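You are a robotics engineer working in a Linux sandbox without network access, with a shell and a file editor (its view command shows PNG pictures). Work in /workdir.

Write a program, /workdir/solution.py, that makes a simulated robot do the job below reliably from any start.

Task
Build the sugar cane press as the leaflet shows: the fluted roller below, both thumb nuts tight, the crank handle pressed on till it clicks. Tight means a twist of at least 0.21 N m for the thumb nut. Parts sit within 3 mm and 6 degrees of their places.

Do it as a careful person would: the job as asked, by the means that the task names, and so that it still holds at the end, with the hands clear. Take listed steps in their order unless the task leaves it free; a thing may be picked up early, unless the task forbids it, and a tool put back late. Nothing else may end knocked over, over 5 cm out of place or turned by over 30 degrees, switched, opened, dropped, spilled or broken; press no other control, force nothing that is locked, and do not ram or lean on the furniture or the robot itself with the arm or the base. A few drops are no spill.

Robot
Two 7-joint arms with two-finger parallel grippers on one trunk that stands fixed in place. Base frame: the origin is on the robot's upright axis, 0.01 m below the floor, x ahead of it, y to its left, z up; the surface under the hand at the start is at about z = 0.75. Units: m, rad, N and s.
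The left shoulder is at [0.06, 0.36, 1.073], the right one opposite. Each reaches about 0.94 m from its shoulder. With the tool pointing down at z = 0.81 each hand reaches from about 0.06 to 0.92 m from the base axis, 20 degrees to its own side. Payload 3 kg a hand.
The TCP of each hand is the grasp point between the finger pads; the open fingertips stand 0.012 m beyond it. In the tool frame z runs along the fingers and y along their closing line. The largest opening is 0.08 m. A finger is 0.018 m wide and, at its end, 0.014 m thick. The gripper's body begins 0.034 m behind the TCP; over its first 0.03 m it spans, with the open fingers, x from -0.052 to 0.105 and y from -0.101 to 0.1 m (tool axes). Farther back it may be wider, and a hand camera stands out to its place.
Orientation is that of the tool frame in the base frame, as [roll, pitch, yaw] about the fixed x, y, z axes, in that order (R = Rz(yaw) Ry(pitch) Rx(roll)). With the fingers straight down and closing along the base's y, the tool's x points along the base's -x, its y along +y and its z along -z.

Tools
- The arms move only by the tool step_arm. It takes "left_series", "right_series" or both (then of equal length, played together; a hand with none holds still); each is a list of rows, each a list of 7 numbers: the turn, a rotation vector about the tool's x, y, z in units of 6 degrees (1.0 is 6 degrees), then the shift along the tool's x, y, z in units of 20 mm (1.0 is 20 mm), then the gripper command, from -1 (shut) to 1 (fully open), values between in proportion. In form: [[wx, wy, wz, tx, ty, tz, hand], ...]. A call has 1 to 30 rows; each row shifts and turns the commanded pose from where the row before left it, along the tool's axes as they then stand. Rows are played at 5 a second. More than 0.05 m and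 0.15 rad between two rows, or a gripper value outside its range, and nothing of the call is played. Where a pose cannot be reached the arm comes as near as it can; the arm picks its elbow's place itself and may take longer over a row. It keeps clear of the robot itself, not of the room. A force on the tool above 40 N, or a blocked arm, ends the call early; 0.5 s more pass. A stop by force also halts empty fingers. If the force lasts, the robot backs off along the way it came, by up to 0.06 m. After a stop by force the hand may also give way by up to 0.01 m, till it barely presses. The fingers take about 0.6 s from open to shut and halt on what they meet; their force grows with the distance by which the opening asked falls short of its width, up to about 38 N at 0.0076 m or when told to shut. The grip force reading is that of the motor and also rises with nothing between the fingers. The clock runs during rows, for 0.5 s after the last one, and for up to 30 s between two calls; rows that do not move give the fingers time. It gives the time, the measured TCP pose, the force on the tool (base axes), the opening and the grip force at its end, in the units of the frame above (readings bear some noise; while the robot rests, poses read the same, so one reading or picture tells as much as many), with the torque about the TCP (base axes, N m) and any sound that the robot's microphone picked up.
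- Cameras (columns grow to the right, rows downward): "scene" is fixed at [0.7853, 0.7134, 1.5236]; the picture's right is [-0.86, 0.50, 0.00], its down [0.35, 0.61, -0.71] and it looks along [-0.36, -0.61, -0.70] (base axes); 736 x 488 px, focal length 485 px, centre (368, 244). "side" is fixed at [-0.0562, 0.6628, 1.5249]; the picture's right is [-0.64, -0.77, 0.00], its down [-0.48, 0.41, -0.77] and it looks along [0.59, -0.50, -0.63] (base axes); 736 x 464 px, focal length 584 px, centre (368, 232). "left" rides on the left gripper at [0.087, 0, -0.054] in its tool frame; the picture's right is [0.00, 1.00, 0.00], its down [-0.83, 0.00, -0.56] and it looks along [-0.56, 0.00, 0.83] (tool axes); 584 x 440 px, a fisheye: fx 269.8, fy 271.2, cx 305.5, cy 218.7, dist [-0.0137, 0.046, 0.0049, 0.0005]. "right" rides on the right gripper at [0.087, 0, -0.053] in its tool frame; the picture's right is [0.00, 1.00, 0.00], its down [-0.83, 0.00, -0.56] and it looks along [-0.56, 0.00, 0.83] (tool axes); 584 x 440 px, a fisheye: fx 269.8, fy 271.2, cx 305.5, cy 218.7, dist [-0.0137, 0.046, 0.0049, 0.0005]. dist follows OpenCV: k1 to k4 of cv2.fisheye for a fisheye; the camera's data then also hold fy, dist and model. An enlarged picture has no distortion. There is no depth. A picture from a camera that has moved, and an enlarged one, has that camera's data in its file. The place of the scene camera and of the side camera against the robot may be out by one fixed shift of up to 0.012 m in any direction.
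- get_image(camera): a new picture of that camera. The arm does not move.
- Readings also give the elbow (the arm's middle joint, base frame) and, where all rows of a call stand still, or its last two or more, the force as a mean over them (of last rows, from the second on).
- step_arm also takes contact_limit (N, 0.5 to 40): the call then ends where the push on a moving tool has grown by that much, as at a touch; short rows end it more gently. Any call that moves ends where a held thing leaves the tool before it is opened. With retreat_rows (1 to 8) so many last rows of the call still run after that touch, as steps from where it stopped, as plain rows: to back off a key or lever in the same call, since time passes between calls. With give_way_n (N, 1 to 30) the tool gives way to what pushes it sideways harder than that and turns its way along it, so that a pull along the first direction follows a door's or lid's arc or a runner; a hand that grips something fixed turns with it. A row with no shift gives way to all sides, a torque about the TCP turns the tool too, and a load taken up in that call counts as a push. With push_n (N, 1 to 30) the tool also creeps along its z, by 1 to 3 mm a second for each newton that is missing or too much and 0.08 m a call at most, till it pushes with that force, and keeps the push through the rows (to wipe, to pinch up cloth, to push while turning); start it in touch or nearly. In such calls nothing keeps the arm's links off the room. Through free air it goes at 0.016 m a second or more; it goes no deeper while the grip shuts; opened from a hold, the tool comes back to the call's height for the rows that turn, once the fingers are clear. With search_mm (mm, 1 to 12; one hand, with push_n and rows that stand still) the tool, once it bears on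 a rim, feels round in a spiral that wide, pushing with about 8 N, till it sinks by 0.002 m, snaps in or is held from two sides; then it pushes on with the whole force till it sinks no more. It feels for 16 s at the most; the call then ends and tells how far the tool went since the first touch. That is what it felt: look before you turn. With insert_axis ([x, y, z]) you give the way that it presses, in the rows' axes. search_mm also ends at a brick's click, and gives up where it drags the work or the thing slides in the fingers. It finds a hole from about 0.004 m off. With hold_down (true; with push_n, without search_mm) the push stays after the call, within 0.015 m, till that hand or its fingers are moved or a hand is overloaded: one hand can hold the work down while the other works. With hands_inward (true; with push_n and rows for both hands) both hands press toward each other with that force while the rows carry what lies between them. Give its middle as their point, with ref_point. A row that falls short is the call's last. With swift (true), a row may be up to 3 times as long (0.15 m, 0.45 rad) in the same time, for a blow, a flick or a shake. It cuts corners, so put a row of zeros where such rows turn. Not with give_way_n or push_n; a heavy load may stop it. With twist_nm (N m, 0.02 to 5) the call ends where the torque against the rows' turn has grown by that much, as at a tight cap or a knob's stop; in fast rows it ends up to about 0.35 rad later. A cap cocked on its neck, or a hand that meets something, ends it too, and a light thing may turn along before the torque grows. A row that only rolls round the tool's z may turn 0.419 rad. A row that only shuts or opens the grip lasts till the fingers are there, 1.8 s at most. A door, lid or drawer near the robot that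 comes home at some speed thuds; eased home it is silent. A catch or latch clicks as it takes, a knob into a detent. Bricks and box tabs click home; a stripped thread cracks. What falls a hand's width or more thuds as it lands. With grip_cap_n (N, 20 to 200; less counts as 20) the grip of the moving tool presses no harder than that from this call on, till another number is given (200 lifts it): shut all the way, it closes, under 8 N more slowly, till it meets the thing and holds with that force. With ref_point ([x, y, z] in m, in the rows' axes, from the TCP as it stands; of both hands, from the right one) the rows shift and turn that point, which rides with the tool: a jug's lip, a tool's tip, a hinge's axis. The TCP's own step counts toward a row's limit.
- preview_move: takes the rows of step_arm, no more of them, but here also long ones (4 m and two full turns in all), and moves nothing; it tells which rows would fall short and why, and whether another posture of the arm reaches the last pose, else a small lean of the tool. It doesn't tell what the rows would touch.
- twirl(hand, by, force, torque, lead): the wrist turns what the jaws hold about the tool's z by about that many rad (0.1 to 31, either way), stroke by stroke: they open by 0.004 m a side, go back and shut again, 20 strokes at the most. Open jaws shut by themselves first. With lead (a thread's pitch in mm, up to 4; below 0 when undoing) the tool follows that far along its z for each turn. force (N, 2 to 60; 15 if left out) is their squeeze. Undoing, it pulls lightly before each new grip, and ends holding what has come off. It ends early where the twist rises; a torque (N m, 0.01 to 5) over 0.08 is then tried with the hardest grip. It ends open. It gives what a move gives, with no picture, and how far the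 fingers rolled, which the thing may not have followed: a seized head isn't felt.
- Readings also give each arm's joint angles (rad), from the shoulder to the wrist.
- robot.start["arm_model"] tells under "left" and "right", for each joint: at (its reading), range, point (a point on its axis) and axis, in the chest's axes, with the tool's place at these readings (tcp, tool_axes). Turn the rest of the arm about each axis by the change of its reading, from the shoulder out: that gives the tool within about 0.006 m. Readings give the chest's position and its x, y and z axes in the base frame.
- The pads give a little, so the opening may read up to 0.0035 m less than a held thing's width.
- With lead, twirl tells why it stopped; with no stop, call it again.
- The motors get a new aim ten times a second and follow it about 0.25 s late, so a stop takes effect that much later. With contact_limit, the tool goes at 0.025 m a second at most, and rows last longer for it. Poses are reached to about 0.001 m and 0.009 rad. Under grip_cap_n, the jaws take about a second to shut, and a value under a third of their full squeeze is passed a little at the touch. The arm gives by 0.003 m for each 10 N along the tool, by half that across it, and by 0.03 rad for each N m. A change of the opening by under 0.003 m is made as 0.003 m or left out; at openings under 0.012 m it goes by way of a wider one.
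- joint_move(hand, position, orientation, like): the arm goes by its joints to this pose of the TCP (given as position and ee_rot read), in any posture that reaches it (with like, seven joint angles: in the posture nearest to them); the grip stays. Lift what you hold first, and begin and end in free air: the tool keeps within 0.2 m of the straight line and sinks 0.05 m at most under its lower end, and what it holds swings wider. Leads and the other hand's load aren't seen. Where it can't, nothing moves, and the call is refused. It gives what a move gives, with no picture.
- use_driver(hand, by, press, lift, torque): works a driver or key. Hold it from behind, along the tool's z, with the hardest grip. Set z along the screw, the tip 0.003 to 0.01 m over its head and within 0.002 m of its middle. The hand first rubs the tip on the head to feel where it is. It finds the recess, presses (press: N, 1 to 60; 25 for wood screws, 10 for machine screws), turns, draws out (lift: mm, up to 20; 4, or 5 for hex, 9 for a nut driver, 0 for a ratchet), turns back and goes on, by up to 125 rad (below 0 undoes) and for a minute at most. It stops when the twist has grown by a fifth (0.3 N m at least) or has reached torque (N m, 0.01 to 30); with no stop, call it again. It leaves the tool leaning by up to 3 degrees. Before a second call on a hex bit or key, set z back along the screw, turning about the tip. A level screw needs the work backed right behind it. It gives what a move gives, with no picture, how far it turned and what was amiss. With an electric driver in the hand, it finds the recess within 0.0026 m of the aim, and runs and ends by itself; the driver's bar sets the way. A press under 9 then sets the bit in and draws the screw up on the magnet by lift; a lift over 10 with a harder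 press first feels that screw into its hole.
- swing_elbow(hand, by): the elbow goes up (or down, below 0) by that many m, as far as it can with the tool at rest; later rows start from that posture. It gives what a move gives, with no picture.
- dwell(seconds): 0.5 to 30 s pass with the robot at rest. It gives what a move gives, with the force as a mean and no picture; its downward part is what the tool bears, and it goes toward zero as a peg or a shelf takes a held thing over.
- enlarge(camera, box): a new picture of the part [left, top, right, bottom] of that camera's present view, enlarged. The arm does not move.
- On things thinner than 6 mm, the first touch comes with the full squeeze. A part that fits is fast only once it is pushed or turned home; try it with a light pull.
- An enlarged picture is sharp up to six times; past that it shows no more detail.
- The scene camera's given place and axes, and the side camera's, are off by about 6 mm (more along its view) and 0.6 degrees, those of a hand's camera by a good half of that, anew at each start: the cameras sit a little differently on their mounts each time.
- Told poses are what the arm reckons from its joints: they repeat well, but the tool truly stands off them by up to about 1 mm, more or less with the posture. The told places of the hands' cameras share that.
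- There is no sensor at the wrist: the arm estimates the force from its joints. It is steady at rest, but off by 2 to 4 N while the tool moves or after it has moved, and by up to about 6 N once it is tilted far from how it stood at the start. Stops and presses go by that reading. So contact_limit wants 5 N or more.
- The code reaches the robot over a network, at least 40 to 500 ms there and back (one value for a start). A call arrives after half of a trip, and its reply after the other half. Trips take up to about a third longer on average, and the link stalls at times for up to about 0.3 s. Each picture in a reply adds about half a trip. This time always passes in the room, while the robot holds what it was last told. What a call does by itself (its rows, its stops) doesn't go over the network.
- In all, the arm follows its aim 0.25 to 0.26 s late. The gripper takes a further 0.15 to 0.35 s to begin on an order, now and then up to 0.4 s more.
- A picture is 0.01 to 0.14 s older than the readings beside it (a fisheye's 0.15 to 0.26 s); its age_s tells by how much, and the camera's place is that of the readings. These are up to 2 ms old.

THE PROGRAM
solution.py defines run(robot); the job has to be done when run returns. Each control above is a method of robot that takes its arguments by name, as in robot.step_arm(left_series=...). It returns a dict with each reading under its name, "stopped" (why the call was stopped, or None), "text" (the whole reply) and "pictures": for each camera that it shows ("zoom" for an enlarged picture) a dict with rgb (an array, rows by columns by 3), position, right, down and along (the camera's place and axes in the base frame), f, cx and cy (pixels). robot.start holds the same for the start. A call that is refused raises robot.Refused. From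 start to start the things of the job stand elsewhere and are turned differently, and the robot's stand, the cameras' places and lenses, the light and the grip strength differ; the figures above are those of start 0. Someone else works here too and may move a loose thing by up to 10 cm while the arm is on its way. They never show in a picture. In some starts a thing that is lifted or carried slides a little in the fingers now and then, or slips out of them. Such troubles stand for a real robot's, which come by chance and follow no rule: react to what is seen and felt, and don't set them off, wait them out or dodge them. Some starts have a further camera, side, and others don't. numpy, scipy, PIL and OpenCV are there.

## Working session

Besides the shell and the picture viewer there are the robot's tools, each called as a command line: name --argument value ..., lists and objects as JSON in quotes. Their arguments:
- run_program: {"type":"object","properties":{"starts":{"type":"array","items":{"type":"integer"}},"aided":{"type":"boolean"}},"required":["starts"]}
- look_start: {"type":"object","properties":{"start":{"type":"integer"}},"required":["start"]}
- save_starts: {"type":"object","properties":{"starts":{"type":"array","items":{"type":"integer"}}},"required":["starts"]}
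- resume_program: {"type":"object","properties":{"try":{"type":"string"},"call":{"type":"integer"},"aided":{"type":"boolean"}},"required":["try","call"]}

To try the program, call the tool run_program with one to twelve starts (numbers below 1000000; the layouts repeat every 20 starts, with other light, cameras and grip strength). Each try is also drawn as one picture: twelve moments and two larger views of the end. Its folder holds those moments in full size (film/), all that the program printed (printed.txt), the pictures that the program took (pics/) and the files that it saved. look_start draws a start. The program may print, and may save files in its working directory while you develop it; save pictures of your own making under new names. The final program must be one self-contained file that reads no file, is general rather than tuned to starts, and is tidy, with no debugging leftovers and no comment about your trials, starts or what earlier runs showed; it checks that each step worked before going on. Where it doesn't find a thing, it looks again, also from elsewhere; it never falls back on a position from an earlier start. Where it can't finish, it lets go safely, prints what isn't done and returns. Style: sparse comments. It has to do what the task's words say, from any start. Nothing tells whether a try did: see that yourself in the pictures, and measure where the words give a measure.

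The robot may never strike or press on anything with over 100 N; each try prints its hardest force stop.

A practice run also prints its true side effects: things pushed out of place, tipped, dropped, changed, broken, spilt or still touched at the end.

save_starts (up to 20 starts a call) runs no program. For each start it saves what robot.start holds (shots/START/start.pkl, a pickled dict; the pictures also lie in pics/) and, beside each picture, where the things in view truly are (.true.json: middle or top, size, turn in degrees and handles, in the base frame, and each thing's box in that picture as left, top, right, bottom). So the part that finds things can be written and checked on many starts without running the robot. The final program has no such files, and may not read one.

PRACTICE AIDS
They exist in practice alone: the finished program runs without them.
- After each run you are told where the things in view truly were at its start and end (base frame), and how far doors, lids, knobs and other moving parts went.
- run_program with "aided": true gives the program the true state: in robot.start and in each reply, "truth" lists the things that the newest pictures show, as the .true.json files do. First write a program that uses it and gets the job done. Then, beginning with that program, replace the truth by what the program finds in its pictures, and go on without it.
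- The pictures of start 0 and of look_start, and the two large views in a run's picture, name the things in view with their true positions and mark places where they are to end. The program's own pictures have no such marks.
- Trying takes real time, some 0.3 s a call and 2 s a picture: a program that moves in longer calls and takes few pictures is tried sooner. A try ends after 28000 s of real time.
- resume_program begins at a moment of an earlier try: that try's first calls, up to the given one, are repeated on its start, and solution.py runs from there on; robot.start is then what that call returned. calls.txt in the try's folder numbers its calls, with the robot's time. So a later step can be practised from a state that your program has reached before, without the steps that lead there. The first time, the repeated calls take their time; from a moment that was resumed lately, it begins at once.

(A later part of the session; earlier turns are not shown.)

```bash
cd /workdir && cat src/d_arm.py src/x_dev.py src/x_run.py
```

```text
# ---------------------------------------------------------------- an arm

class Setback(Exception):
    """A step that didn't work and may be tried again."""


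class Arm:
    def __init__(self, robot, name, state):
        self.robot, self.name, self.state = robot, name, state
        self.sign = 1 if name == "right" else -1
        self.opening = 0.08
        self.mount, self.frame = np.zeros(6), None
        self.lens = robot.start["pictures"][name]
        axes = np.c_[self.lens["right"], self.lens["down"], self.lens["along"]]
        self.camera = inv(self.T) @ pose(self.lens["position"], axes)
        model = robot.start["arm_model"][name]
        chest = pose(robot.start["chest position"], np.array(robot.start["chest axes"]).T)
        self.rest, self.limits = np.array(model["at"]), np.array(model["range"]).T
        self.pivots, self.axes = carry(chest, model["point"]), unit(np.array(model["axis"]) @ chest[:3, :3].T)
        self.rest_tool = chest @ pose(model["tcp"], np.array(model["tool_axes"]).T)

    def read(self, key):
        return np.array(self.state[f"{self.name}_{key}"], float)

    @property
    def T(self):
        return pose(self.read("position"), Rotation.from_euler("xyz", self.read("ee_rot")).as_matrix())

    @property
    def width(self):
        return float(self.read("width"))

    @property
    def force(self):
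        return self.read("mean force" if f"{self.name}_mean force" in self.state else "wrist_force")

    def call(self, control, **arguments):
        try:
            reply = getattr(self.robot, control)(**arguments)
        except self.robot.Refused as refusal:
            raise Setback(f"{control} was refused: {refusal}") from None
        if f"{self.name}_position" in reply:
            self.state.clear()
            self.state.update(reply)
        return reply

    def azimuth(self, point):
        return np.arctan2(point[1] - self.pivots[0, 1], point[0] - self.pivots[0, 0])

    def split(self, T):
        """A tool pose as place, lean from straight down, and yaw counted within the wrist's range."""
        axis = np.cross([0, 0, -1], T[:3, 2])
        lean = unit(axis) * np.arctan2(np.linalg.norm(axis), -T[2, 2])
        middle = self.azimuth(T[:3, 3]) - self.sign * self.limits[:, 6].mean()
        yaw = heading(spin(-lean) @ T[:3, :3] @ DOWN[:3, :3])
        return np.r_[T[:3, 3], lean, middle + (yaw - middle + np.pi) % (2 * np.pi) - np.pi]

    @staticmethod
    def join(x):
        return pose(x[:3], spin(x[3:6])) @ rz(x[6]) @ DOWN

    def chain(self, angles):
        turn, place = np.tile(np.eye(3), (len(angles), 1, 1)), np.zeros((len(angles), 3))
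        pivots, axes = [], []
        for pivot, axis, change in zip(self.pivots, self.axes, (angles - self.rest).T):
            pivots.append(turn @ pivot + place)
            axes.append(turn @ axis)
            turn = turn @ spin(change[:, None] * axis)
            place = pivots[-1] - turn @ pivot
        return np.stack(pivots, 1), np.stack(axes, 1), turn @ self.rest_tool[:3, 3] + place, turn @ self.rest_tool[:3, :3]

    def postures(self, poses):
        """For each tool pose: joint angles, their strain (infinite out of reach) and points along the forearm."""
        poses = np.array(poses)
        angles = np.tile([0, 0.3, 0, 1.9, 0, 1.0, 0], (len(poses), 1))
        angles[:, 0] = [self.sign * self.azimuth(T[:3, 3]) for T in poses]
        angles[:, 6] = angles[:, 0] - [self.sign * self.split(T)[6] for T in poses]
        low, high = self.limits[0] + [0.1, 0.1, 0.1, 0.5, 0.1, 0.1, 0.1], self.limits[1] - 0.06
        ease = np.array([1, 1, 0.3, 1, 1, 1, 1])
        for _ in range(40):
            pivots, axes, tcp, turn = self.chain(angles)
            error = np.c_[poses[:, :3, 3] - tcp, 0.3 * spin_of(poses[:, :3, :3] @ turn.transpose(0, 2, 1))]
            J = np.concatenate([np.cross(axes, tcp[:, None] - pivots), 0.3 * axes], 2) * ease[:, None]
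            step = (J @ np.linalg.solve(J.transpose(0, 2, 1) @ J + 2e-4 * np.eye(6), error[..., None]))[..., 0] * ease
            angles = np.clip(angles + step / np.maximum(1, np.abs(step).max(1, keepdims=True) / 0.3), low, high)
        room = np.minimum(angles - low, high - angles)
        strain = (np.maximum(0, 1 - room / 0.3) ** 2).sum(1) + 3 * np.maximum(0, 0.5 - angles[:, 5])
        strain[np.linalg.norm(error, axis=1) > 0.002] = np.inf
        forearm = pivots[:, 4:5] + np.linspace(0, 0.8, 9)[:, None] * (pivots[:, 3:4] - pivots[:, 4:5])
        return angles, strain, forearm

    def course(self, goals, stride, turn, start=None, eased=True):
        """Poses, one to a row, along straight legs through the goals."""
        corners = np.array([self.split(T) for T in [self.T if start is None else start, *goals]])
        poses = []
        for a, b in zip(corners, corners[1:]):
            leg = b - a
            length = max(np.linalg.norm(leg[:3]) / stride, (np.linalg.norm(leg[3:6]) + abs(leg[6])) / turn, 1e-6)
            pace = np.ones(int(np.ceil(length)))
            if eased and stride * length > 0.012:
                pace = np.r_[0.35, pace, 0.35]
            poses += [self.join(a + t * leg) for t in np.cumsum(pace) / pace.sum()]
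        return poses

    def rows(self, poses):
        steps = [inv(A) @ B for A, B in zip([self.T, *poses], poses)]
        hand = float(np.clip(self.opening / 0.04 - 1, -1, 1))
        return [[*map(float, spin_of(S[:3, :3]) / (6 * DEG)), *map(float, S[:3, 3] / 0.02), hand] for S in steps]

    def reaches(self, goals):
        rows = self.rows(self.course(goals, 0.3, 1.3, eased=False))
        try:
            return "fall short" not in self.call("preview_move", **{self.name + "_series": rows[:30]})["text"]
        except Setback:
            return False

    def play(self, poses, pause=0, **options):
        rows = self.rows(poses + poses[-1:] * pause)
        for k in range(0, len(rows), 30):
            reply = self.call("step_arm", **{self.name + "_series": rows[k:k + 30]}, **options)
            if reply["stopped"]:
                break
        return reply

    def move(self, *goals, stride=0.04):
        stopped = self.play(self.course(goals, stride, 0.14), pause=1)["stopped"]
        distance, angle = apart(self.T, goals[-1])
        if stopped or distance > 0.008 or angle > 0.04:
            raise Setback(f"the {self.name} hand didn't arrive ({stopped or 'out of reach'})")

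    def feel(self, goal, limit):
        """Goes slowly toward the goal. Tells whether a touch stopped it."""
        return bool(self.play(self.course([goal], 0.004, 0.03, eased=False), contact_limit=limit)["stopped"])

    def grip(self, opening, **options):
        self.opening = opening
        self.play([self.T], pause=2, **options)

    def settle(self, goal, marks, tolerance, axis=(0, 0, 1)):
        """Brings the marks (tool axes) to where the goal has them, across the axis; a wiggle frees stuck joints."""
        for k in range(24):
            miss = carry(goal, marks) - carry(self.T, marks)
            along = miss @ axis
            across = np.linalg.norm(miss - np.outer(along, axis), axis=1).max()
            if across < tolerance * (1 + k / 16) and abs(along.mean()) < MM:
                if k > 5: note("  settle tries", k, round(across / MM, 2))  #dev
                return
            step = offset(self.T, goal) / min(k + 1, 3)
            wiggle = np.r_[3 * MM * (np.array(axis) + np.cross(axis, [np.cos(2.4 * k), np.sin(2.4 * k), np.sin(2.4 * k)])),
                           0, 0, 0.02 * (-1) ** k]
            if self.play([nudged(self.T, step + t * wiggle) for t in (1, 0.6, 0.25, 0)])["stopped"]:
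                raise Setback("the hand was stopped while lining up")

    def aim(self, target, distance, yaw, slant, off_axis=15 * DEG):
        """The tool pose whose camera sees the target from this distance and slant, clear of the fingers."""
        pitch = np.arctan2(-self.camera[0, 2], self.camera[2, 2]) - slant - off_axis
        turn = (rz(yaw) @ ry(pitch) @ DOWN)[:3, :3]
        eye = target - distance * carry(rz(yaw), [np.sin(slant), 0, -np.cos(slant)])
        return pose(eye - turn @ self.camera[:3, 3], turn)

    def view(self, points=None, margin=0.0):
        """An enlarged picture that takes in the points, or else all that lies clear of the fingers."""
        low, high = np.array([-0.62, -0.95]), np.array([0.62, 0.29])
        if points is not None:
            local = carry(inv(self.T @ self.camera @ pose(self.mount[:3], spin(self.mount[3:]))), points)
            depth = np.maximum(local[:, 2:], 0.03)
            low = np.clip(((local[:, :2] - margin) / depth).min(0), -1.0, 0.7)
            high = np.clip(((local[:, :2] + margin) / depth).max(0), low + 0.1, 1.0)
            spare = np.maximum(0.36 - (high - low), 0) / 2
            low, high = low - spare, high + spare
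        corners = np.array([low, [high[0], low[1]], [low[0], high[1]], high])
        radius = np.linalg.norm(corners, axis=1, keepdims=True)
        if self.lens.get("model") == "fisheye":
            angle = np.arctan(radius)
            radius = angle * (1 + sum(k * angle ** (2 * n + 2) for n, k in enumerate(self.lens["dist"])))
        u, v = (unit(corners) * radius * self.lens["f"] + [self.lens["cx"], self.lens["cy"]]).T
        height, width = self.lens["rgb"].shape[:2]
        edges = np.clip([max(u[0], u[2]), max(v[0], v[1]), min(u[1], u[3]), min(v[2], v[3])], 0, [width, height] * 2)
        picture = self.call("enlarge", camera=self.name, box=[int(round(e)) for e in edges])["pictures"]["zoom"]
        return View(picture, self.mount, hand_screen(self.T, self.width))



# ---- dev
import pickle, time, traceback, os, base64
np.set_printoptions(precision=2, suppress=True, linewidth=220)
UNITS = np.array([1 / MM] * 3 + [1 / DEG] * 3)
DEV = dict(calls=0, snaps=0, log=None, truth={}, t=0)
def note(*a):
    if DEV['log']: print("%4d" % DEV['calls'], *a, file=DEV['log'], flush=True)
def show(T): return np.r_[T[:3, 3] / MM, spin_of(T[:3, :3]) / DEG].round(1)
def snap(tag, view, *things):
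    if not DEV['log']: return
    im = cv2.resize(np.ascontiguousarray(view.picture['rgb'][..., ::-1]), None, fx=1.5, fy=1.5, interpolation=cv2.INTER_CUBIC)
    for t, c in zip(things, [(0, 255, 0), (255, 255, 0)] * 9):
        o = Outline(t.model, t.T, view, [x for x in things if x is not t], 5000)
        if len(o.points):
            for u, v in o.placed(t.T)[1]: cv2.circle(im, (int(round((u + .5) * 1.5 - .5)), int(round((v + .5) * 1.5 - .5))), 1, c, -1)
    DEV['snaps'] += 1
    cv2.imwrite("s%04d_%s.jpg" % (view.call, tag), im[::-1, ::-1], [1, 85])
class Spy:
    def __init__(self, robot): self.robot, self.start, self.Refused = robot, robot.start, robot.Refused
    def __getattr__(self, name):
        def f(**k):
            DEV['calls'] += 1
            try: r = getattr(self.robot, name)(**k)
            except self.Refused as e: note("REFUSED", name, e); raise
            if r.get('stopped') and 'as much as was asked' not in r['stopped']: note("STOP", name, r['stopped'])
            if name == 'preview_move' and 'fall short' in r['text']: note("PREVIEW", r['text'][:300].replace('\n', ' | '))
            for key in r:
                if 'sound' in key or 'hear' in key: note("SOUND", key, r[key])
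            if 'truth' in r: DEV['truth'] = r['truth']
            DEV['t'] = r.get('time_s', DEV['t'])
            for h in ('left', 'right'):
                if h + '_elbow' in r and abs(r[h + '_elbow'][1]) > DEV.get(h, 0.5) + 0.02: DEV[h] = abs(r[h + '_elbow'][1]); note("ELBOW", h, r[h + '_elbow'])
            return r
        return f
MODELS = dict(FRAME=FRAME, LEAFLET=LEAFLET, ROLLER_REST=ROLLER_REST, PLATE_REST=PLATE_REST)
def dump(job, step):
    pack = lambda L: [(ORDER.index(t.kind) if t.kind else [k for k, m in MODELS.items() if m is t.model][0], t.T, t.score, t.face) for t in L]
    start = job.arms[0].robot.start
    slim = {k: v for k, v in start.items() if k not in ('pictures', 'text', 'truth')}
    slim['pictures'] = {h: dict(start['pictures'][h], rgb=start['pictures'][h]['rgb'].shape) for h in ('left', 'right')}
    pickle.dump(dict(step=step, calls=DEV['calls'], start=slim, table=job.table, fixed=pack(job.fixed), built=pack(job.built), loose=pack(job.loose),
                     arms=[(a.mount, a.frame, a.opening) for a in job.arms]), open('state%02d.pkl' % step, 'wb'))
def restore(robot, d):
    now = robot.start
    for p in d['start']['pictures'].values(): p['rgb'] = np.zeros(p['rgb'], np.uint8)
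    robot.start = d['start']; job = Assembly(robot)
    job.arms[0].state.update(now)
    un = lambda L: [Thing(ORDER[k].model, T, ORDER[k], s, f) if isinstance(k, int) else Thing(MODELS[k], T, None, s, f) for k, T, s, f in L]
    job.table, job.fixed, job.built, job.loose = d['table'], un(d['fixed']), un(d['built']), un(d['loose']); job.frame = job.fixed[0]
    for a, (m, f, o) in zip(job.arms, d['arms']): a.mount, a.frame, a.opening = m, f, o
    DEV['calls'] = d['calls']
    if hasattr(robot, 'robot'): job.arms[0].call('dwell', seconds=0.5)
    return job
def run(robot):
    DEV.update(log=open('log.txt', 'w'), calls=0)
    robot = Spy(robot); t0 = time.time()
    try:
        if STATE:
            d = pickle.loads(base64.b64decode(STATE)); job = restore(robot, d); first = d['step']
        else:
            job = Assembly(robot); job.survey(); first = 0
        steps = [(kind, seat) for kind in ORDER for seat in kind.seats]
        for n in range(first, LAST):
            dump(job, n); note("STEP", n, steps[n][0].name, DEV['t'], round(time.time() - t0))
            job.install(*steps[n])
        dump(job, LAST)
        for a in job.arms: job.park(a)
        note('DONE', DEV['t'], round(time.time() - t0))
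    except Exception as e:
        traceback.print_exc(file=DEV['log']); print('EXC', e)
    DEV['log'].close()
```

```bash
cd /workdir && sed -n 1,290p src/e_task.py
```

```text
# ---------------------------------------------------------------- the job

TILTS = np.array([0, 7, -7, 14, -14, 22, -22, 30, -30, 38, -38]) * DEG


class Hold:
    """The tool's pose G in a part's axes, with the part's width there."""

    def __init__(self, G, width, cost):
        self.G, self.width, self.cost = G, width, cost
        self.wide, self.loose = min(max(width + 0.016, 0.024), 0.08), min(max(width + 0.007, 0.013), 0.08)

    def fits(self, width):
        return max(self.width - 4.5 * MM, 0.8 * MM) < width < self.width + 2 * MM


def holds_of(kind):
    return [Hold(pose(np.multiply(point, MM)) @ rz((yaw + half) * DEG) @ ry(tilt) @ DOWN, width * MM,
                 abs(tilt) + 0.02 * abs(point[1] - kind.holds[0][0][1]))
            for point, yaw, width in kind.holds for half in (0, 180) for tilt in TILTS[:1 if kind is NUT else None]]


class Transfer:
    """An arm takes a part, turned by its symmetry S, to the goal; held is the part's pose in the tool's axes."""

    def __init__(self, arm, part, S, hold, goal, cost):
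        self.arm, self.part, self.S, self.hold, self.goal, self.held = arm, part, S, hold, goal, inv(hold.G)
        self.cost = cost

    @property
    def load(self):
        return carry(self.held, self.part.model.point[::5])

    @property
    def T(self):
        return self.arm.T @ self.held


class Bench:
    """What is known of the table, and the moves over it."""

    def __init__(self, robot):
        state = dict(robot.start)
        self.arms = [Arm(robot, name, state) for name in ("right", "left")]
        self.table, self.frame, self.carried = 0.75, None, None
        self.fixed, self.built, self.loose, self.missed = [], [], [], []

    def things(self, without=None):
        return [thing for thing in self.fixed + self.built + self.loose if thing is not without]

    def clearance(self, points, without=None, reach=0.008):
        reach = min(reach, points[:, 2].min() - self.table + 0.002)
        for thing in self.things(without):
            reach = thing.distance(points, reach)
        return reach

    def hand_clearance(self, T, width, part):
        return self.clearance(carry(T, np.vstack([HAND_BODY, finger_points(width)])), part)

    def release_room(self, T, width, part, most_short):
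        """The hand's clearance on its way down to T, and how far short of T it has to stop for that."""
        for short in np.arange(0, most_short + MM / 2, MM):
            room = self.hand_clearance(shift(z=short) @ T, width, part)
            if room >= 2 * MM:
                break
        above = (self.hand_clearance(shift(z=short + z) @ T, width, part) for z in np.arange(0.01, 0.1, 0.015))
        return min(room, *above), short

    def park(self, arm):
        middle = self.frame.T[1, 3] if self.frame else 0.0
        y = min(-0.38, middle - 0.34) if arm.name == "right" else 0.52
        goal = shift(0.38, y, self.table + 0.47) @ DOWN
        if apart(arm.T, goal)[0] > 0.03:
            arm.move(shift(z=max(0, self.table + 0.32 - arm.T[2, 3])) @ arm.T, goal)

    def make_way(self, arm):
        self.park(next(other for other in self.arms if other is not arm))

    def route(self, arm, start, goal, load=None):
        """Up, across at the least height that clears everything, and down."""
        points = np.vstack([HAND_BODY[::4], finger_points(0.08)[::2], finger_points(0)[::2]])
        if load is not None:
            points = np.vstack([points, load])
        near = apart(start, goal)[0] < 0.08 and apart(start, goal)[1] < 0.3
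        floor = max(T[2, 3] - carry(T, points)[:, 2].min() for T in (start, goal)) + (0.03 if near else 0.07)
        for height in self.table + floor + np.arange(0, 0.3, 0.02):
            a, b = (shift(z=max(0, height - T[2, 3])) @ T for T in (start, goal))
            swept = np.vstack([carry(T, points) for T in [a, *arm.course([b], 0.025, 0.2, a, eased=False)]])
            if self.clearance(swept, reach=0.02) >= 0.02:
                break
        return [a, b, goal]

    def travel(self, arm, goal, load=None):
        self.make_way(arm)
        arm.move(*self.route(arm, arm.T, goal, load))

    def go_look(self, target, distance, slant=0, turn=0, arms=None):
        """Brings a camera to see the target from about that slant and turn. Gives its arm, or None."""
        choices = []
        for arm in arms or self.arms:
            ways = list(itertools.product(range(-90, 91, 15), range(-24, 49, 8)))
            poses = [arm.aim(target, distance, arm.azimuth(target) + t * DEG, s * DEG) for t, s in ways]
            costs = arm.postures(poses)[1] + np.abs(np.subtract(ways, (turn, slant))) @ [0.02, 0.05]
            choices += [(cost + np.linalg.norm(arm.T[:3, 3] - target), arm, T) for cost, T in zip(costs, poses)]
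        tried = 0
        for cost, arm, T in sorted(choices, key=lambda choice: choice[0]):
            if np.isfinite(cost) and tried < 6 and self.hand_clearance(T, 0.08, None) >= 0.008:
                tried += 1
                self.make_way(arm)
                if arm.reaches(self.route(arm, arm.T, T)):
                    self.travel(arm, T)
                    return arm
        return None

    def overviews(self, spots, arms=None, **way):
        found = (self.go_look(np.array([x, y, self.table]), 0.46, arms=arms, **way) for x, y in spots)
        return [arm.view() for arm in found if arm]

    def find_frame(self):
        for spot in ((0.55, -0.1), (0.72, -0.2), (0.45, -0.35), (0.55, 0.15), (0.55, 0.4)):
            views = self.overviews([spot], self.arms[:1] if spot[1] < 0 else self.arms[1:])
            self.frame = find_frame(views, self.table) if views else None
            if self.frame:
                self.fixed = [self.frame]
                return
        raise Setback("the press frame wasn't found")

    def calibrate(self, arm):
        views = []
        for turn, slant in ((0, 5), (-60, 35), (0, 45), (60, 35), (30, 20), (-30, 20), (0, -10)):
            if self.go_look(carry(self.frame.T, [0, 0, 0.075]), 0.36, slant, turn, [arm]):
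                views.append(arm.view(self.frame.points(20), 0.015))
                arm.frame = calibrate(self.frame.T, views, arm.mount) if len(views) >= 4 else None
                if arm.frame is not None:
                    self.frame.T, self.table = levelled(arm.frame), arm.frame[2, 3]
                    note("calibrated", arm.name, show(arm.frame), arm.mount / MM)  #dev
                    return views
        raise Setback(f"the {arm.name} camera's views of the frame don't agree")

    def spots(self, arm, spread=1.0):
        across = (-0.04, -0.3) if arm.name == "right" else (0.18, 0.42)
        return [carry(self.frame.T, [x * spread, y * spread, 0])[:2] for x, y in zip((-0.12, 0.12, 0.12, -0.12), np.repeat(across, 2))]

    def survey(self):
        self.find_frame()
        close, views = [], []
        for arm in self.arms:
            close += self.calibrate(arm)
            views += self.overviews(self.spots(arm), [arm])
        self.fixed.append(find_leaflet(views + close, self.frame.T))
        self.take_stock(views)

    def screens(self, without=None):
        return [thing for thing in [self.frame, *self.built, *self.loose] if thing is not without]

    def take_stock(self, views, any_face=False):
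        """Replaces the loose parts by what the views show, keeping those that lie outside them."""
        wanted = {kind: len(kind.seats) - sum(part.kind is kind for part in self.built) for kind in ORDER}
        found = find_parts(views, self.table, [kind for kind in ORDER if wanted[kind]], [self.frame, *self.built], any_face)
        for part in found:
            part.score -= 0.08 * sum(part.kind is other.kind and part.overlaps(other) for other in self.missed)
        for part in self.loose:
            if not any(part.overlaps(other) and other.score > part.score - 0.15 for other in found):
                part.score = min(part.score, 0.55) if best_views(part.model, part.T, views) else part.score
                found = [other for other in found if not part.overlaps(other)] + [part]
        self.loose = []
        for part in sorted(found, key=lambda part: -part.score):
            note("  found", part.kind.name, part.face, show(part.T), round(part.score, 2), wanted[part.kind])  #dev
            if wanted[part.kind] and part.score > 0.45:
                wanted[part.kind] -= 1
                self.loose.append(part)
                if part.kind.rest and part.face == 0:
                    self.fixed.append(Thing(part.kind.rest, part.T))

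    def search(self, kind, near):
        """Looks for a part where it was last, then all over the table, then from other sides."""
        for stage in range(3):
            if stage == 0:
                views = [view for slant in (0, 24) for view in self.overviews([near[:2]], slant=slant, turn=slant)]
            else:
                views = [view for arm in self.arms for view in
                         self.overviews(self.spots(arm, 1 + 0.3 * (stage - 1)), [arm], slant=16 * (stage - 1))]
            if views:
                self.take_stock(views, any_face=True)
            if sum(part.kind is kind and part.score > 0.55 for part in self.loose + self.built) == len(kind.seats):
                return

    def transfers(self, part, goals, holds, symmetries, most_short=0.0, back=(0, 0, 0.1)):
        """Ways of taking the part to one of the goals, the best first."""
        picks = [part.T @ S @ hold.G for S in symmetries for hold in holds]
        places = [goal @ hold.G for goal in goals for hold in holds]
        queue, forearms = [], {}
        for a, arm in enumerate(self.arms):
            _, here, forearms[a, 0] = arm.postures(picks)
            _, there, forearms[a, 1] = arm.postures(places)
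            here = (here + arm.postures([shift(z=0.1) @ T for T in picks])[1]).reshape(len(symmetries), 1, -1)
            there = (there + arm.postures([pose(back) @ T for T in places])[1]).reshape(1, len(goals), -1)
            costs = 0.3 * here + 0.5 * there + [hold.cost for hold in holds]
            queue += [(costs[s, g, h], False, a, s, g, h) for s, g, h in np.argwhere(np.isfinite(costs))
                      if picks[s * len(holds) + h][2, 2] < -0.55]
        heapq.heapify(queue)

        @functools.cache
        def pick_room(s, h):
            T = picks[s * len(holds) + h]
            return min(part.distance(carry(T, HAND_BODY), 0.008),
                       *(self.hand_clearance(shift(z=z) @ T, holds[h].wide, part) for z in (0, 0.02, 0.05)))

        @functools.cache
        def place_room(g, h):
            return self.release_room(places[g * len(holds) + h], holds[h].loose, part, most_short)

        while queue:
            cost, checked, a, s, g, h = heapq.heappop(queue)
            room, short = place_room(g, h)
            if checked:
                note("  plan", self.arms[a].name, s, g, h, "cost %.2f rooms %.1f %.1f slide %.0f" % (cost, pick_room(s, h) / MM, room / MM, short / MM), self.arms[a].split(places[g * len(holds) + h])[3:] / DEG)  #dev
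                yield Transfer(self.arms[a], part, symmetries[s], holds[h], goals[g], cost)
            elif room >= 2 * MM and pick_room(s, h) >= 2.5 * MM:
                forearm = np.vstack([forearms[a, 0][s * len(holds) + h], forearms[a, 1][g * len(holds) + h]])
                if self.clearance(forearm, part, 0.07) >= 0.07:
                    cost += 0.1 * (8 - pick_room(s, h) / MM) + 0.05 * (8 - room / MM) * (short == 0) + 0.03 * short / MM
                    heapq.heappush(queue, (cost, True, a, s, g, h))

    def first_in_reach(self, transfers, back):
        for transfer in itertools.islice(transfers, 8):
            arm, G = transfer.arm, transfer.hold.G
            pick, place = transfer.part.T @ transfer.S @ G, transfer.goal @ G
            self.make_way(arm)
            if arm.reaches([*self.route(arm, arm.T, pick), *self.route(arm, pick, pose(back) @ place, transfer.load), place]):
                return transfer
        return None

    def sighting(self, part, views, reach):
        """The part as the views show it within reach of where it lay."""
        steps = grid(x=(reach, 0.0015), y=(reach, 0.0015), rz=(6 * DEG, 2 * DEG))
        T = sweep(part.model, part.T, views, steps, 0.002, self.screens(part))
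        return likeness(part.kind, part.face, T, views, self.screens(part))

    def lose(self, part):
        self.loose.remove(part)
        self.missed.append(part)
        return Lost(f"the {part.kind.name} isn't where it was seen", part.middle)

    def pick(self, transfer):
        """Looks at the part from two sides and takes it."""
        arm, part, hold, views = transfer.arm, transfer.part, transfer.hold, []
        arm.opening = 0.08
        for height, aside in ((0.095, 0.04), (0.055, 0.0)):
            T = shift(z=height) @ part.T @ transfer.S @ hold.G
            sides = [T @ shift(y=aside), T @ shift(y=-aside), T]
            cramped = [9 * (self.hand_clearance(side, 0.08, None) < 0.008) for side in sides[:2]]
            self.travel(arm, sides[np.argmin(arm.postures(sides)[1] + [*cramped, 5])])
            views.append(arm.view(part.points(5), 0.015))
            seen = self.sighting(part, views[-1:], 0.009)
            note("  sighted", round(seen.score, 2), offset(part.T, seen.T) * UNITS)  #dev
            snap("pick", views[-1], seen)  #dev
            if seen.score < 0.48:
                raise self.lose(part)
            views = views[-1:] if np.linalg.norm(seen.middle - part.middle) > 2 * MM else views
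            part.T = seen.T
        part.T = fit(part.model, part.T, views, STANDING, 0.002, self.screens(part))[0]
        grasp = part.T @ transfer.S @ hold.G
        if self.hand_clearance(grasp, hold.wide, part) < MM:
            raise Setback(f"no room to take the {part.kind.name} this way")
        arm.opening = hold.wide
        arm.move(shift(z=0.04) @ grasp)
        arm.feel(grasp, 9)
        if arm.T[2, 3] - grasp[2, 3] > 3 * MM:
            raise self.lose(part)
        arm.grip(0.0)
        note("  gripped", offset(grasp, arm.T) * UNITS, "width %.1f" % (arm.width / MM), arm.read("finger_force"))  #dev
        if not hold.fits(arm.width):
            arm.grip(hold.wide)
            raise self.lose(part)
        self.loose.remove(part)
        held = inv(arm.T) @ part.T @ transfer.S
        transfer.held, self.carried = shift(y=-(held @ hold.G)[1, 3]) @ held, transfer

    def see_in_hand(self, transfer, views):
        """Updates the held part's pose in the hand; it may have slid or swung between the pads."""
        arm, model, screens = transfer.arm, transfer.part.model, self.screens()
        axes = arm.T[:3, :3]
        best = fit(model, transfer.T, views, GRIPPED, 0.002, screens, axes)
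        steps = grid(x=(0.008, MM), z=(0.008, MM), ry=(14 * DEG, 2 * DEG)) @ in_axes(axes).T
        slid = fit(model, sweep(model, transfer.T, views, steps, 0.0015, screens, arm.T[:3, 3]), views, GRIPPED, 0.002, screens, axes)
        note("  in hand", round(best[1], 2), offset(transfer.held, inv(arm.T) @ best[0]) * UNITS, "SLID" if slid[1] > best[1] + 0.06 else "", round(slid[1], 2), offset(transfer.held, inv(arm.T) @ slid[0]) * UNITS)  #dev
        T, score, _ = slid if slid[1] > best[1] + 0.06 else best
        if score < 0.35:
            for v in views: snap("bad", v, Thing(model, T))  #dev
```

```bash
cd /workdir && sed -n 291,520p src/e_task.py; ls runs; cat runs/010_start0/log.txt | cut -c1-200 | head -80
```

```text
            raise Setback(f"the {transfer.part.kind.name} isn't seen in the hand")
        transfer.held = inv(arm.T) @ T

    def let_go(self, arm, opening):
        self.carried = None
        arm.grip(opening)
        arm.move(shift(z=0.05) @ arm.T)

    def put_down(self, transfer, goal):
        arm, part = transfer.arm, transfer.part
        self.travel(arm, shift(z=0.03) @ goal @ inv(transfer.held), transfer.load)
        with contextlib.suppress(Setback):
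            self.see_in_hand(transfer, [arm.view(carry(arm.T, transfer.load), 0.02)])
        arm.settle(shift(z=0.03) @ goal @ inv(transfer.held), transfer.held[None, :3, 3], part.kind.play)
        arm.feel(shift(z=-0.036) @ arm.T, 7)
        part.T = transfer.T
        self.loose.append(part)
        self.let_go(arm, transfer.hold.wide)


class Lost(Setback):
    def __init__(self, message, place):
        super().__init__(message)
        self.place = place


class Assembly(Bench):
    def way_out(self, kind):
        return -self.frame.T[:3, 1] if kind is CRANK else UP

    def line_up(self, transfer, seat):
        """Sees the held part and the frame in the same pictures. Gives the seat's pose."""
        arm, points = transfer.arm, carry(transfer.arm.T, transfer.load)
        views = [arm.view(points, 0.02), arm.view(np.vstack([points, self.frame.points(20)]), 0.01)]
        self.see_in_hand(transfer, views)
        part = Thing(transfer.part.model, transfer.T)
        frame, score, _ = fit(FRAME, arm.frame, views, ANCHORED, 0.003, [part, *self.built])
        note("  frame", round(score, 2), offset(arm.frame @ seat, frame @ seat) * UNITS)  #dev
        for v in views: snap("line", v, part, Thing(FRAME, frame))  #dev
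        return (frame if score > 0.4 else arm.frame) @ seat

    def insert(self, transfer, seat):
        """Lines the held part up and feels it into its guides. Gives the seat's pose."""
        arm, kind = transfer.arm, transfer.part.kind
        out, (far, near) = self.way_out(kind), kind.stages
        self.travel(arm, pose(far * out) @ arm.frame @ seat @ inv(transfer.held), transfer.load)
        points = kind.model.point
        marks = [[0, 0, 0], [0, -0.015, 0]] if kind is CRANK else points[points[:, 2] < 2 * MM][::7]
        goal = self.line_up(transfer, seat)
        arm.settle(pose(far * out) @ goal @ inv(transfer.held), carry(transfer.held, marks), 1.2 * MM, out)
        if arm.feel(pose((near - far) * out) @ arm.T, 9):
            arm.move(pose(0.004 * out) @ arm.T)
        for aside in (0, 0, 0.8 * MM, -0.8 * MM):
            goal = self.line_up(transfer, seat)
            tool = pose(aside * unit(np.cross(arm.T[:3, 1], out))) @ goal @ inv(transfer.held)
            room, short = self.release_room(self.frame.T @ seat @ inv(transfer.held), transfer.hold.loose, None, kind.short)
            if room < 0:
                raise Setback(f"the {kind.name} has shifted too far in the hand")
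            arm.settle(pose(near * out) @ tool, carry(transfer.held, marks), kind.play, out)
            note("  settled", show(inv(goal) @ transfer.T), arm.force)  #dev
            end = pose(((short or -3 * MM) - (transfer.T - goal)[:3, 3] @ out) * out) @ arm.T
            for _ in range(3):
                arm.feel(end, 8)
                gap = (transfer.T - goal)[:3, 3] @ out
                note("  lowered", show(inv(goal) @ transfer.T), arm.force, "wanted", round(short / MM))  #dev
                if gap < (kind.short if kind is NUT else short) + 2.5 * MM or gap > near - 9 * MM:
                    break
            if gap < kind.short + 2.5 * MM:
                return goal
            arm.move(pose((near - gap) * out) @ arm.T)
        raise Setback(f"the {kind.name} doesn't go in")

    def click_on(self, transfer, goal):
        """Presses the crank on till it snaps, then draws it back so that the roller sits midway."""
        arm, out = transfer.arm, self.way_out(CRANK)
        for force in (12, 19, 25, 30):
            reply = arm.play([arm.T] * 12, push_n=force, insert_axis=[*map(float, -out @ arm.T[:3, :3])])
            note("  pushed", force, show(inv(goal) @ transfer.T), arm.force)  #dev
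            if clicked(reply):
                arm.feel(pose(-((transfer.T - goal)[:3, 3] @ out) * out) @ arm.T, 40)
                note("  drawn back", show(inv(goal) @ transfer.T), arm.force)  #dev
                return
        raise Setback("the crank handle didn't click")

    def seating(self, arm, part, seat):
        """How far the part sits from its seat, as a nudge in the press's axes, seen from above."""
        arm.opening = 0.08
        arm.move(shift(z=max(0.002, self.table + 0.21 - arm.T[2, 3])) @ arm.T)
        home, screens = arm.frame @ seat, self.screens(part)
        views = [arm.view(carry(home, part.model.point[::5]), 0.025)]
        home = fit(FRAME, arm.frame, views, ANCHORED / 2, 0.003, [Thing(part.model, home), *screens[1:]])[0] @ seat
        T, score, _ = fit(part.model, home, views, RESTING, 0.003, screens)
        high = sweep(part.model, shift(z=0.018) @ home, views, grid(z=(0.015, MM)), MM, screens)
        high, rival, _ = fit(part.model, high, views, GUIDED, 0.002, screens)
        note("  seated", round(score, 2), show(inv(home) @ T), "high", round(rival, 2), show(inv(home) @ high))  #dev
        T = high if rival > score + 0.05 else T
        snap("seat", views[0], Thing(part.model, T))  #dev
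        if max(score, rival) < 0.4:
            raise Lost(f"the {part.kind.name} isn't in its seat", home[:3, 3])
        return offset(home, T), home

    def reach_for(self, poses, width, part=None):
        """Takes the hand that best reaches one of the tool poses to 5 cm above it. Gives the arm and the pose."""
        choices = [(strain + 0.3 * np.linalg.norm(offset(arm.T, T)[:3]), arm, T)
                   for arm in self.arms for strain, T in zip(arm.postures(poses)[1], poses) if np.isfinite(strain)]
        for _, arm, T in sorted(choices, key=lambda choice: choice[0]):
            if self.release_room(T, width, part, 0)[0] >= 2 * MM:
                self.make_way(arm)
                T = arm.frame @ inv(self.frame.T) @ T
                if arm.reaches(self.route(arm, arm.T, T)):
                    arm.opening = width
                    self.travel(arm, shift(z=0.05) @ T)
                    return arm, T
        raise Setback("neither hand reaches the press")

    def tighten(self, nut, seat):
        """Runs the nut down, then turns on with a firm grip till the pads slip, measuring the twist."""
        poses = [self.frame.T @ seat @ shift(z=0.016) @ rz(yaw * DEG) @ DOWN for yaw in range(0, 360, 30)]
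        arm, T = self.reach_for(poses, 0.036, nut)
        error, home = self.seating(arm, nut, seat)
        T = pose(home[:3, 3] + (0.0155 + max(error[2], 0)) * UP, T[:3, :3])
        arm.opening = 0.036
        arm.move(shift(z=0.025) @ T)
        arm.settle(shift(z=0.025) @ T, [[0, 0, 0]], 0.3 * MM)
        arm.feel(shift(z=T[2, 3] - arm.T[2, 3]) @ arm.T, 9)
        for _ in range(6):
            reply = arm.call("twirl", hand=arm.name, by=31, force=20, torque=0.3, lead=1.0)
            note("  twirl", reply.get("fingers rolled"), reply.get("strokes"), (arm.T - home)[:3, 3] / MM)  #dev
            if reply["stopped"]:
                break

        def twist(angles):
            readings = []
            for angle in angles:
                arm.move(centre @ rz(angle * DEG))
                readings.append(arm.read("moment")[2])
            return np.mean(readings)

        centre = pose(T[:3, 3] * (1, 1, 0) + max(arm.T[2, 3], home[2, 3] + 0.0155) * UP, T[:3, :3])
        for _ in range(3):
            free = twist(range(-90, -50, 5))
            arm.grip(0.0, grip_cap_n=40)
            torque = twist(range(10, 70, 5)) - free
            arm.grip(0.036, grip_cap_n=200)
            note("  torque", round(torque, 2))  #dev
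            if torque > 0.27:
                break
        arm.move(shift(z=0.05) @ arm.T)
        if torque < 0.21 or self.seating(arm, nut, seat)[0][2] > 2 * MM:
            raise Setback("the thumb nut isn't tight")

    def hang(self, crank, seat):
        """Brings the crank's handle straight down between the closing fingers."""
        crank.T = self.frame.T @ seat @ ry(90 * DEG)
        poses = [self.frame.T @ seat @ shift(0, -0.055, -0.047) @ rz(90 * DEG) @ ry(-tilt * DEG) @ DOWN for tilt in (22, 30, 38)]
        poses += [self.frame.T @ seat @ shift(0, -0.06, -0.047) @ rz(-90 * DEG) @ ry(tilt * DEG) @ DOWN for tilt in (38, 45)]
        arm, T = self.reach_for(poses, 0.08)
        arm.feel(T, 9)
        for opening in (0.06, 0.042, 0.025, 0.04):
            arm.grip(opening)
            note("  hang", arm.width, arm.force, offset(T, arm.T) * UNITS)  #dev
        arm.opening = 0.08
        arm.move(arm.T @ shift(z=-0.06))
        views = [arm.view(crank.points(5), 0.025)]
        steps = grid(y=(0.003, MM), ry=(40 * DEG, 2 * DEG)) @ in_axes(self.frame.T[:3, :3]).T
        T = sweep(crank.model, crank.T, views, steps, 0.002, self.screens(crank), crank.T[:3, 3])
        T, score, _ = fit(crank.model, T, views, HINGED, 0.003, self.screens(crank), self.frame.T[:3, :3])
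        note("  hung", round(score, 2), offset(crank.T, T) * UNITS)  #dev
        snap("hang", views[0], Thing(crank.model, T))  #dev
        if score < 0.35 or apart(crank.T, T)[1] > 5 * DEG:
            raise Setback("the crank handle doesn't hang straight down")

    def place(self, kind, seat):
        """Takes a loose part of this kind and puts it into the seat."""
        back = kind.stages[0] * self.way_out(kind)
        goals = [self.frame.T @ seat @ ry(roll * DEG) for roll in ((0, 20, -20, 180, 160, 200) if kind is CRANK else (0,))]
        parts = [part for part in self.loose if part.kind is kind]
        if not parts:
            raise Lost(f"no {kind.name} is in sight", self.frame.middle)
        ways = (self.transfers(part, goals, holds_of(kind), kind.symmetries, kind.short, back) for part in parts)
        transfer = self.first_in_reach(heapq.merge(*ways, key=lambda way: way.cost), back)
        if not transfer:
            raise Setback(f"the {kind.name} can't be taken to its seat")
        self.pick(transfer)
        goal = self.insert(transfer, inv(self.frame.T) @ transfer.goal)
        if kind is CRANK:
            self.click_on(transfer, goal)
        self.let_go(transfer.arm, 0.06 if kind is CRANK else transfer.hold.loose)
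        part = Thing(kind.model, transfer.goal, kind, 1.0)
        if kind is not CRANK:
            error, _ = self.seating(transfer.arm, part, seat)
        return part

    def recover(self, kind, setback):
        place = setback.place if isinstance(setback, Lost) else None
        if self.carried and self.carried.hold.fits(self.carried.arm.width):
            self.put_down(self.carried, self.carried.part.T @ self.carried.S)
        elif self.carried:
            place, self.carried = self.carried.arm.T[:3, 3], None
        for arm in self.arms:
            if arm.T[2, 3] < self.table + 0.24:
                arm.move(shift(z=self.table + 0.25 - arm.T[2, 3]) @ arm.T)
            arm.opening = 0.08
        if place is not None:
            self.search(kind, place)

    def persist(self, kind, step, *arguments):
        for _ in range(7):
            try:
                return step(*arguments)
            except Setback as setback:
                print(f"Trying again: {setback}.")
                note("SETBACK", setback)  #dev
                with contextlib.suppress(Setback):
                    self.recover(kind, setback)
        raise Setback(f"the {kind.name} couldn't be fitted")

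    def install(self, kind, seat):
        part = self.persist(kind, self.place, kind, seat)
        self.built.append(part)
        if kind in (NUT, CRANK):
            self.persist(kind, self.tighten if kind is NUT else self.hang, part, seat)


def clicked(reply):
    return any(word in str(reply.get("heard")) for word in ("snap", "click"))
002_start0
003_start0
004_start0
006_start0
007_start0
008_start0
008_start16
008_start3
009_start1
009_start15
009_start2
009_start4
009_start6
009_start9
010_start0
011_start0
012_start0
013_start0
014_start0
015_start0
016_start0
  16 calibrated right [514.5   6.1 750.2   0.   -0.1   4.6] [-1.93 -0.48 -6.18 -3.97 -1.12 -2.61]
  41 calibrated left [514.5   5.8 749.4  -0.   -0.2   4.5] [ 3.46 -2.37 -0.28  0.91  7.18  4.31]
  53   found juice pan 0 [349.  279.2 749.2   0.    0.   94.2] 0.94 1
  53   found top bridge 0 [560.7 250.2 749.4  -0.1  -0.1  81.4] 0.94 1
  53   found thumb nut 0 [ 546.9 -143.7  749.6   -0.     0.    -2.3] 0.91 2
  53   found thumb nut 0 [ 429.5 -368.4  749.6   -0.    -0.    -4.2] 0.89 1
  53   found feed plate 0 [540.7 380.1 755.1  -0.1   0.1 164.7] 0.82 1
  53   found tall block 0 [439.1 405.2 749.2   0.    0.   66.7] 0.82 2
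  53   found crank handle 0 [ 379.  -203.7  761.5   -0.     0.    25.2] 0.79 1
  53   found tall block 0 [332.7  84.4 749.6  -0.1  -0.  114.2] 0.79 1
  53   found short block 0 [529.8 490.4 749.5  -0.   -0.  150.5] 0.77 2
  53   found smooth roller 0 [ 640.2 -246.9  781.5   -0.    -0.     6.5] 0.73 1
  53   found fluted roller 0 [ 557.  -256.3  780.8   -0.1   -0.     6.3] 0.72 1
  53   found short block 0 [356.8 153.4 749.7   0.    0.  114.3] 0.72 1
  53 STEP 0 juice pan 67.8 51
  53   plan right 0 0 110 cost 0.61 rooms 8.0 4.5 slide 0 [ 0.    0.    0.   94.51]
  57   sighted 0.82 [-1.23  0.31  0.09 -0.03  0.15  0.13]
  59   sighted 0.86 [-0.21  0.01 -0.2  -0.13  0.01 -0.09]
  59   sighted [ 0.15 -0.11  0.2  -0.01  0.01  0.07]
  62   gripped False [ 0.72 -0.17 -0.12  0.19 -0.01 -0.03] width 3.0 37.9
  65   in hand 0.61 [-0.41  0.03 -0.44  0.24  0.12  0.57]
  65      slid 0.86 [-3.2   0.38 -0.29  0.35 -1.56 -0.03]
  65   frame 0.83 [-0.35  0.28  0.29  0.    0.01  0.02] seat [-0.35  0.28  0.29]
  66   settle tries 1 0.88
  66   settled [ -0.49  -0.33 104.8    0.08   0.16  -0.25] [ 0.7 -1.2 -1.6]
  67   lowered False [-0.49 -0.13 12.7   0.08  0.16 -0.25] [ 1.6 -0.6 -1.7] wanted 14.0
  69   in hand 0.84 [ 0.15  0.04  0.02 -0.15  0.14  0.08]
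  69      slid 0.83 [-0.33  0.12  0.82 -0.24  0.49  0.03]
  69   frame 0.78 [-0.56  0.32 -0.18  0.06 -0.06  0.04] seat [-0.57  0.32 -0.18]
  70   settle tries 1 0.11
  70   settled [-0.04  0.02 13.71 -0.09 -0.04 -0.05] [ 1.3 -1.3 -1.2]
  71 STOP step_arm stopped in row 4 (right hand): the force on the tool changed by as much as was asked; the commanded pose now lies on the row's line, as far along as the tool got
  71   lowered True [ 0.86 -0.03  0.34  0.02 -0.04 -0.05] [ 2.4 -2.1  0.3] wanted -2.0
  75   seated 0.83 [ 0.97 -1.44 -2.53 -0.37 -0.38  0.05]
  75 STEP 1 fluted roller 116.8 84
  75   plan left 0 0 55 cost 0.23 rooms 8.0 6.7 slide 0 [ -0.    -0.    -0.   -85.49]
  79   sighted 0.8 [-1.26 -0.02 -0.12  0.05  0.    0.09]
  81   sighted 0.83 [-0.38  0.17  0.9   0.1   0.01  0.03]
  81   sighted [0.04 0.18 0.12 0.01 0.   0.02]
  84   gripped False [ 0.69 -0.43 -0.59  0.08  0.23 -0.25] width 47.4 37.5
  87   in hand 0.85 [ 0.13 -0.09  0.4   0.01  0.29  0.07]
  87      slid 0.85 [ 0.1  -0.09  0.42  0.01  0.31  0.07]
  87   frame 0.9 [-0.77  0.26  0.02 -0.   -0.02  0.03] seat [-0.79  0.26  0.02]
  88   settle tries 1 0.98
  88   settled [-0.51 -0.02 94.92  0.34  0.08  0.35] [ 1.2  0.1 -5.1]
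  89   lowered False [-0.41 -0.02 18.32  0.34  0.08  0.35] [ 0.1 -0.2 -4.5] wanted 18.0
  91   in hand 0.84 [-0.38  0.11  0.05  0.   -0.11  0.03]
  91      slid 0.67 [-0.66 -0.08  2.5  -0.01  2.45  0.21]
  91   frame 0.9 [-0.98  0.07  0.13 -0.02 -0.03  0.02] seat [-1.02  0.09  0.13]
  91   settle tries 0 0.65
  91   settled [-0.03 -0.23 18.17  0.24  0.08  0.33] [ 0.1 -0.2 -4.5]
  92 STOP step_arm stopped in row 6 (left hand): the force on the tool changed by as much as was asked; the commanded pose now lies on the row's line, as far along as the tool got
  92   lowered True [ 0.25 -0.33  0.57  0.24  0.08  0.22] [ 1.   2.4 -2.8] wanted -2.0
  96   seated 0.77 [-0.67  0.38  1.85  0.35  0.27  0.01]
  96 STEP 2 tall block 155.7 111
  96   plan right 1 0 14 cost 0.41 rooms 8.0 2.9 slide 4 [  1.1  -13.96   0.   184.51]
 100   sighted 0.9 [-0.68  0.61  0.36  0.03 -0.03  0.3 ]
 102   sighted 0.91 [ 0.   -0.11  0.36 -0.02 -0.03 -0.05]
 102   sighted [ 0.   -0.03 -0.02  0.01 -0.    0.01]
 105   gripped False [ 0.02  0.29 -0.95  0.07  0.15 -0.05] width 21.9 37.8
 108   in hand 0.89 [ 0.41 -0.2  -0.02 -0.1   0.13 -0.31]
 108      slid 0.89 [ 0.42 -0.19 -0.02 -0.11  0.13 -0.33]
 108   frame 0.87 [-0.21  0.07  0.07 -0.03 -0.03 -0.02] seat [-0.22  0.11  0.03]
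 108   settle tries 0 1.17
 108   settled [  0.66   0.88 106.15   0.05  -0.48   0.19] [ 2.1 -3.6  1.9]
 109   lowered False [ 0.86  0.38 82.35  0.05 -0.48  0.19] [ 1.  -2.   1.9] wanted 82.0
 111   in hand 0.87 [-0.05  0.03  0.08 -0.05 -0.    0.01]
 111      slid 0.87 [-0.05  0.03  0.08 -0.06 -0.    0.01]
 111   frame 0.86 [ 0.01  0.18  0.14 -0.05 -0.04 -0.02] seat [-0.02  0.25  0.08]
 112   settle tries 1 0.33
 112   settled [-0.12  0.17 82.51 -0.16  0.2   0.31] [ 1.4 -2.1  0.1]
 113   lowered False [ 0.08 -0.13  4.51 -0.16  0.2   0.31] [ 0.1 -0.4 -0.6] wanted 4.0
 117   seated 0.84 [ 0.35 -0.16  0.56 -0.03  0.05 -0.26]
 117 STEP 3 tall block 194.1 142
 117   plan left 1 0 9 cost 1.55 rooms 2.7 2.3 slide 10 [-2.99 37.88  0.    4.51]
 122   sighted 0.96 [-0.73  0.2   0.28 -0.03 -0.12  0.24]
 124   sighted 0.94 [-0.11  0.08 -0.18 -0.01 -0.02 -0.06]
 124   sighted [ 0.   -0.1  -0.24 -0.   -0.02  0.06]
 127   gripped False [-0.25  0.64  0.99  0.01  0.07 -0.09] width 21.9 38.1
 131   in hand 0.84 [ 0.17 -0.46 -0.47 -0.07 -0.09 -0.02]
```

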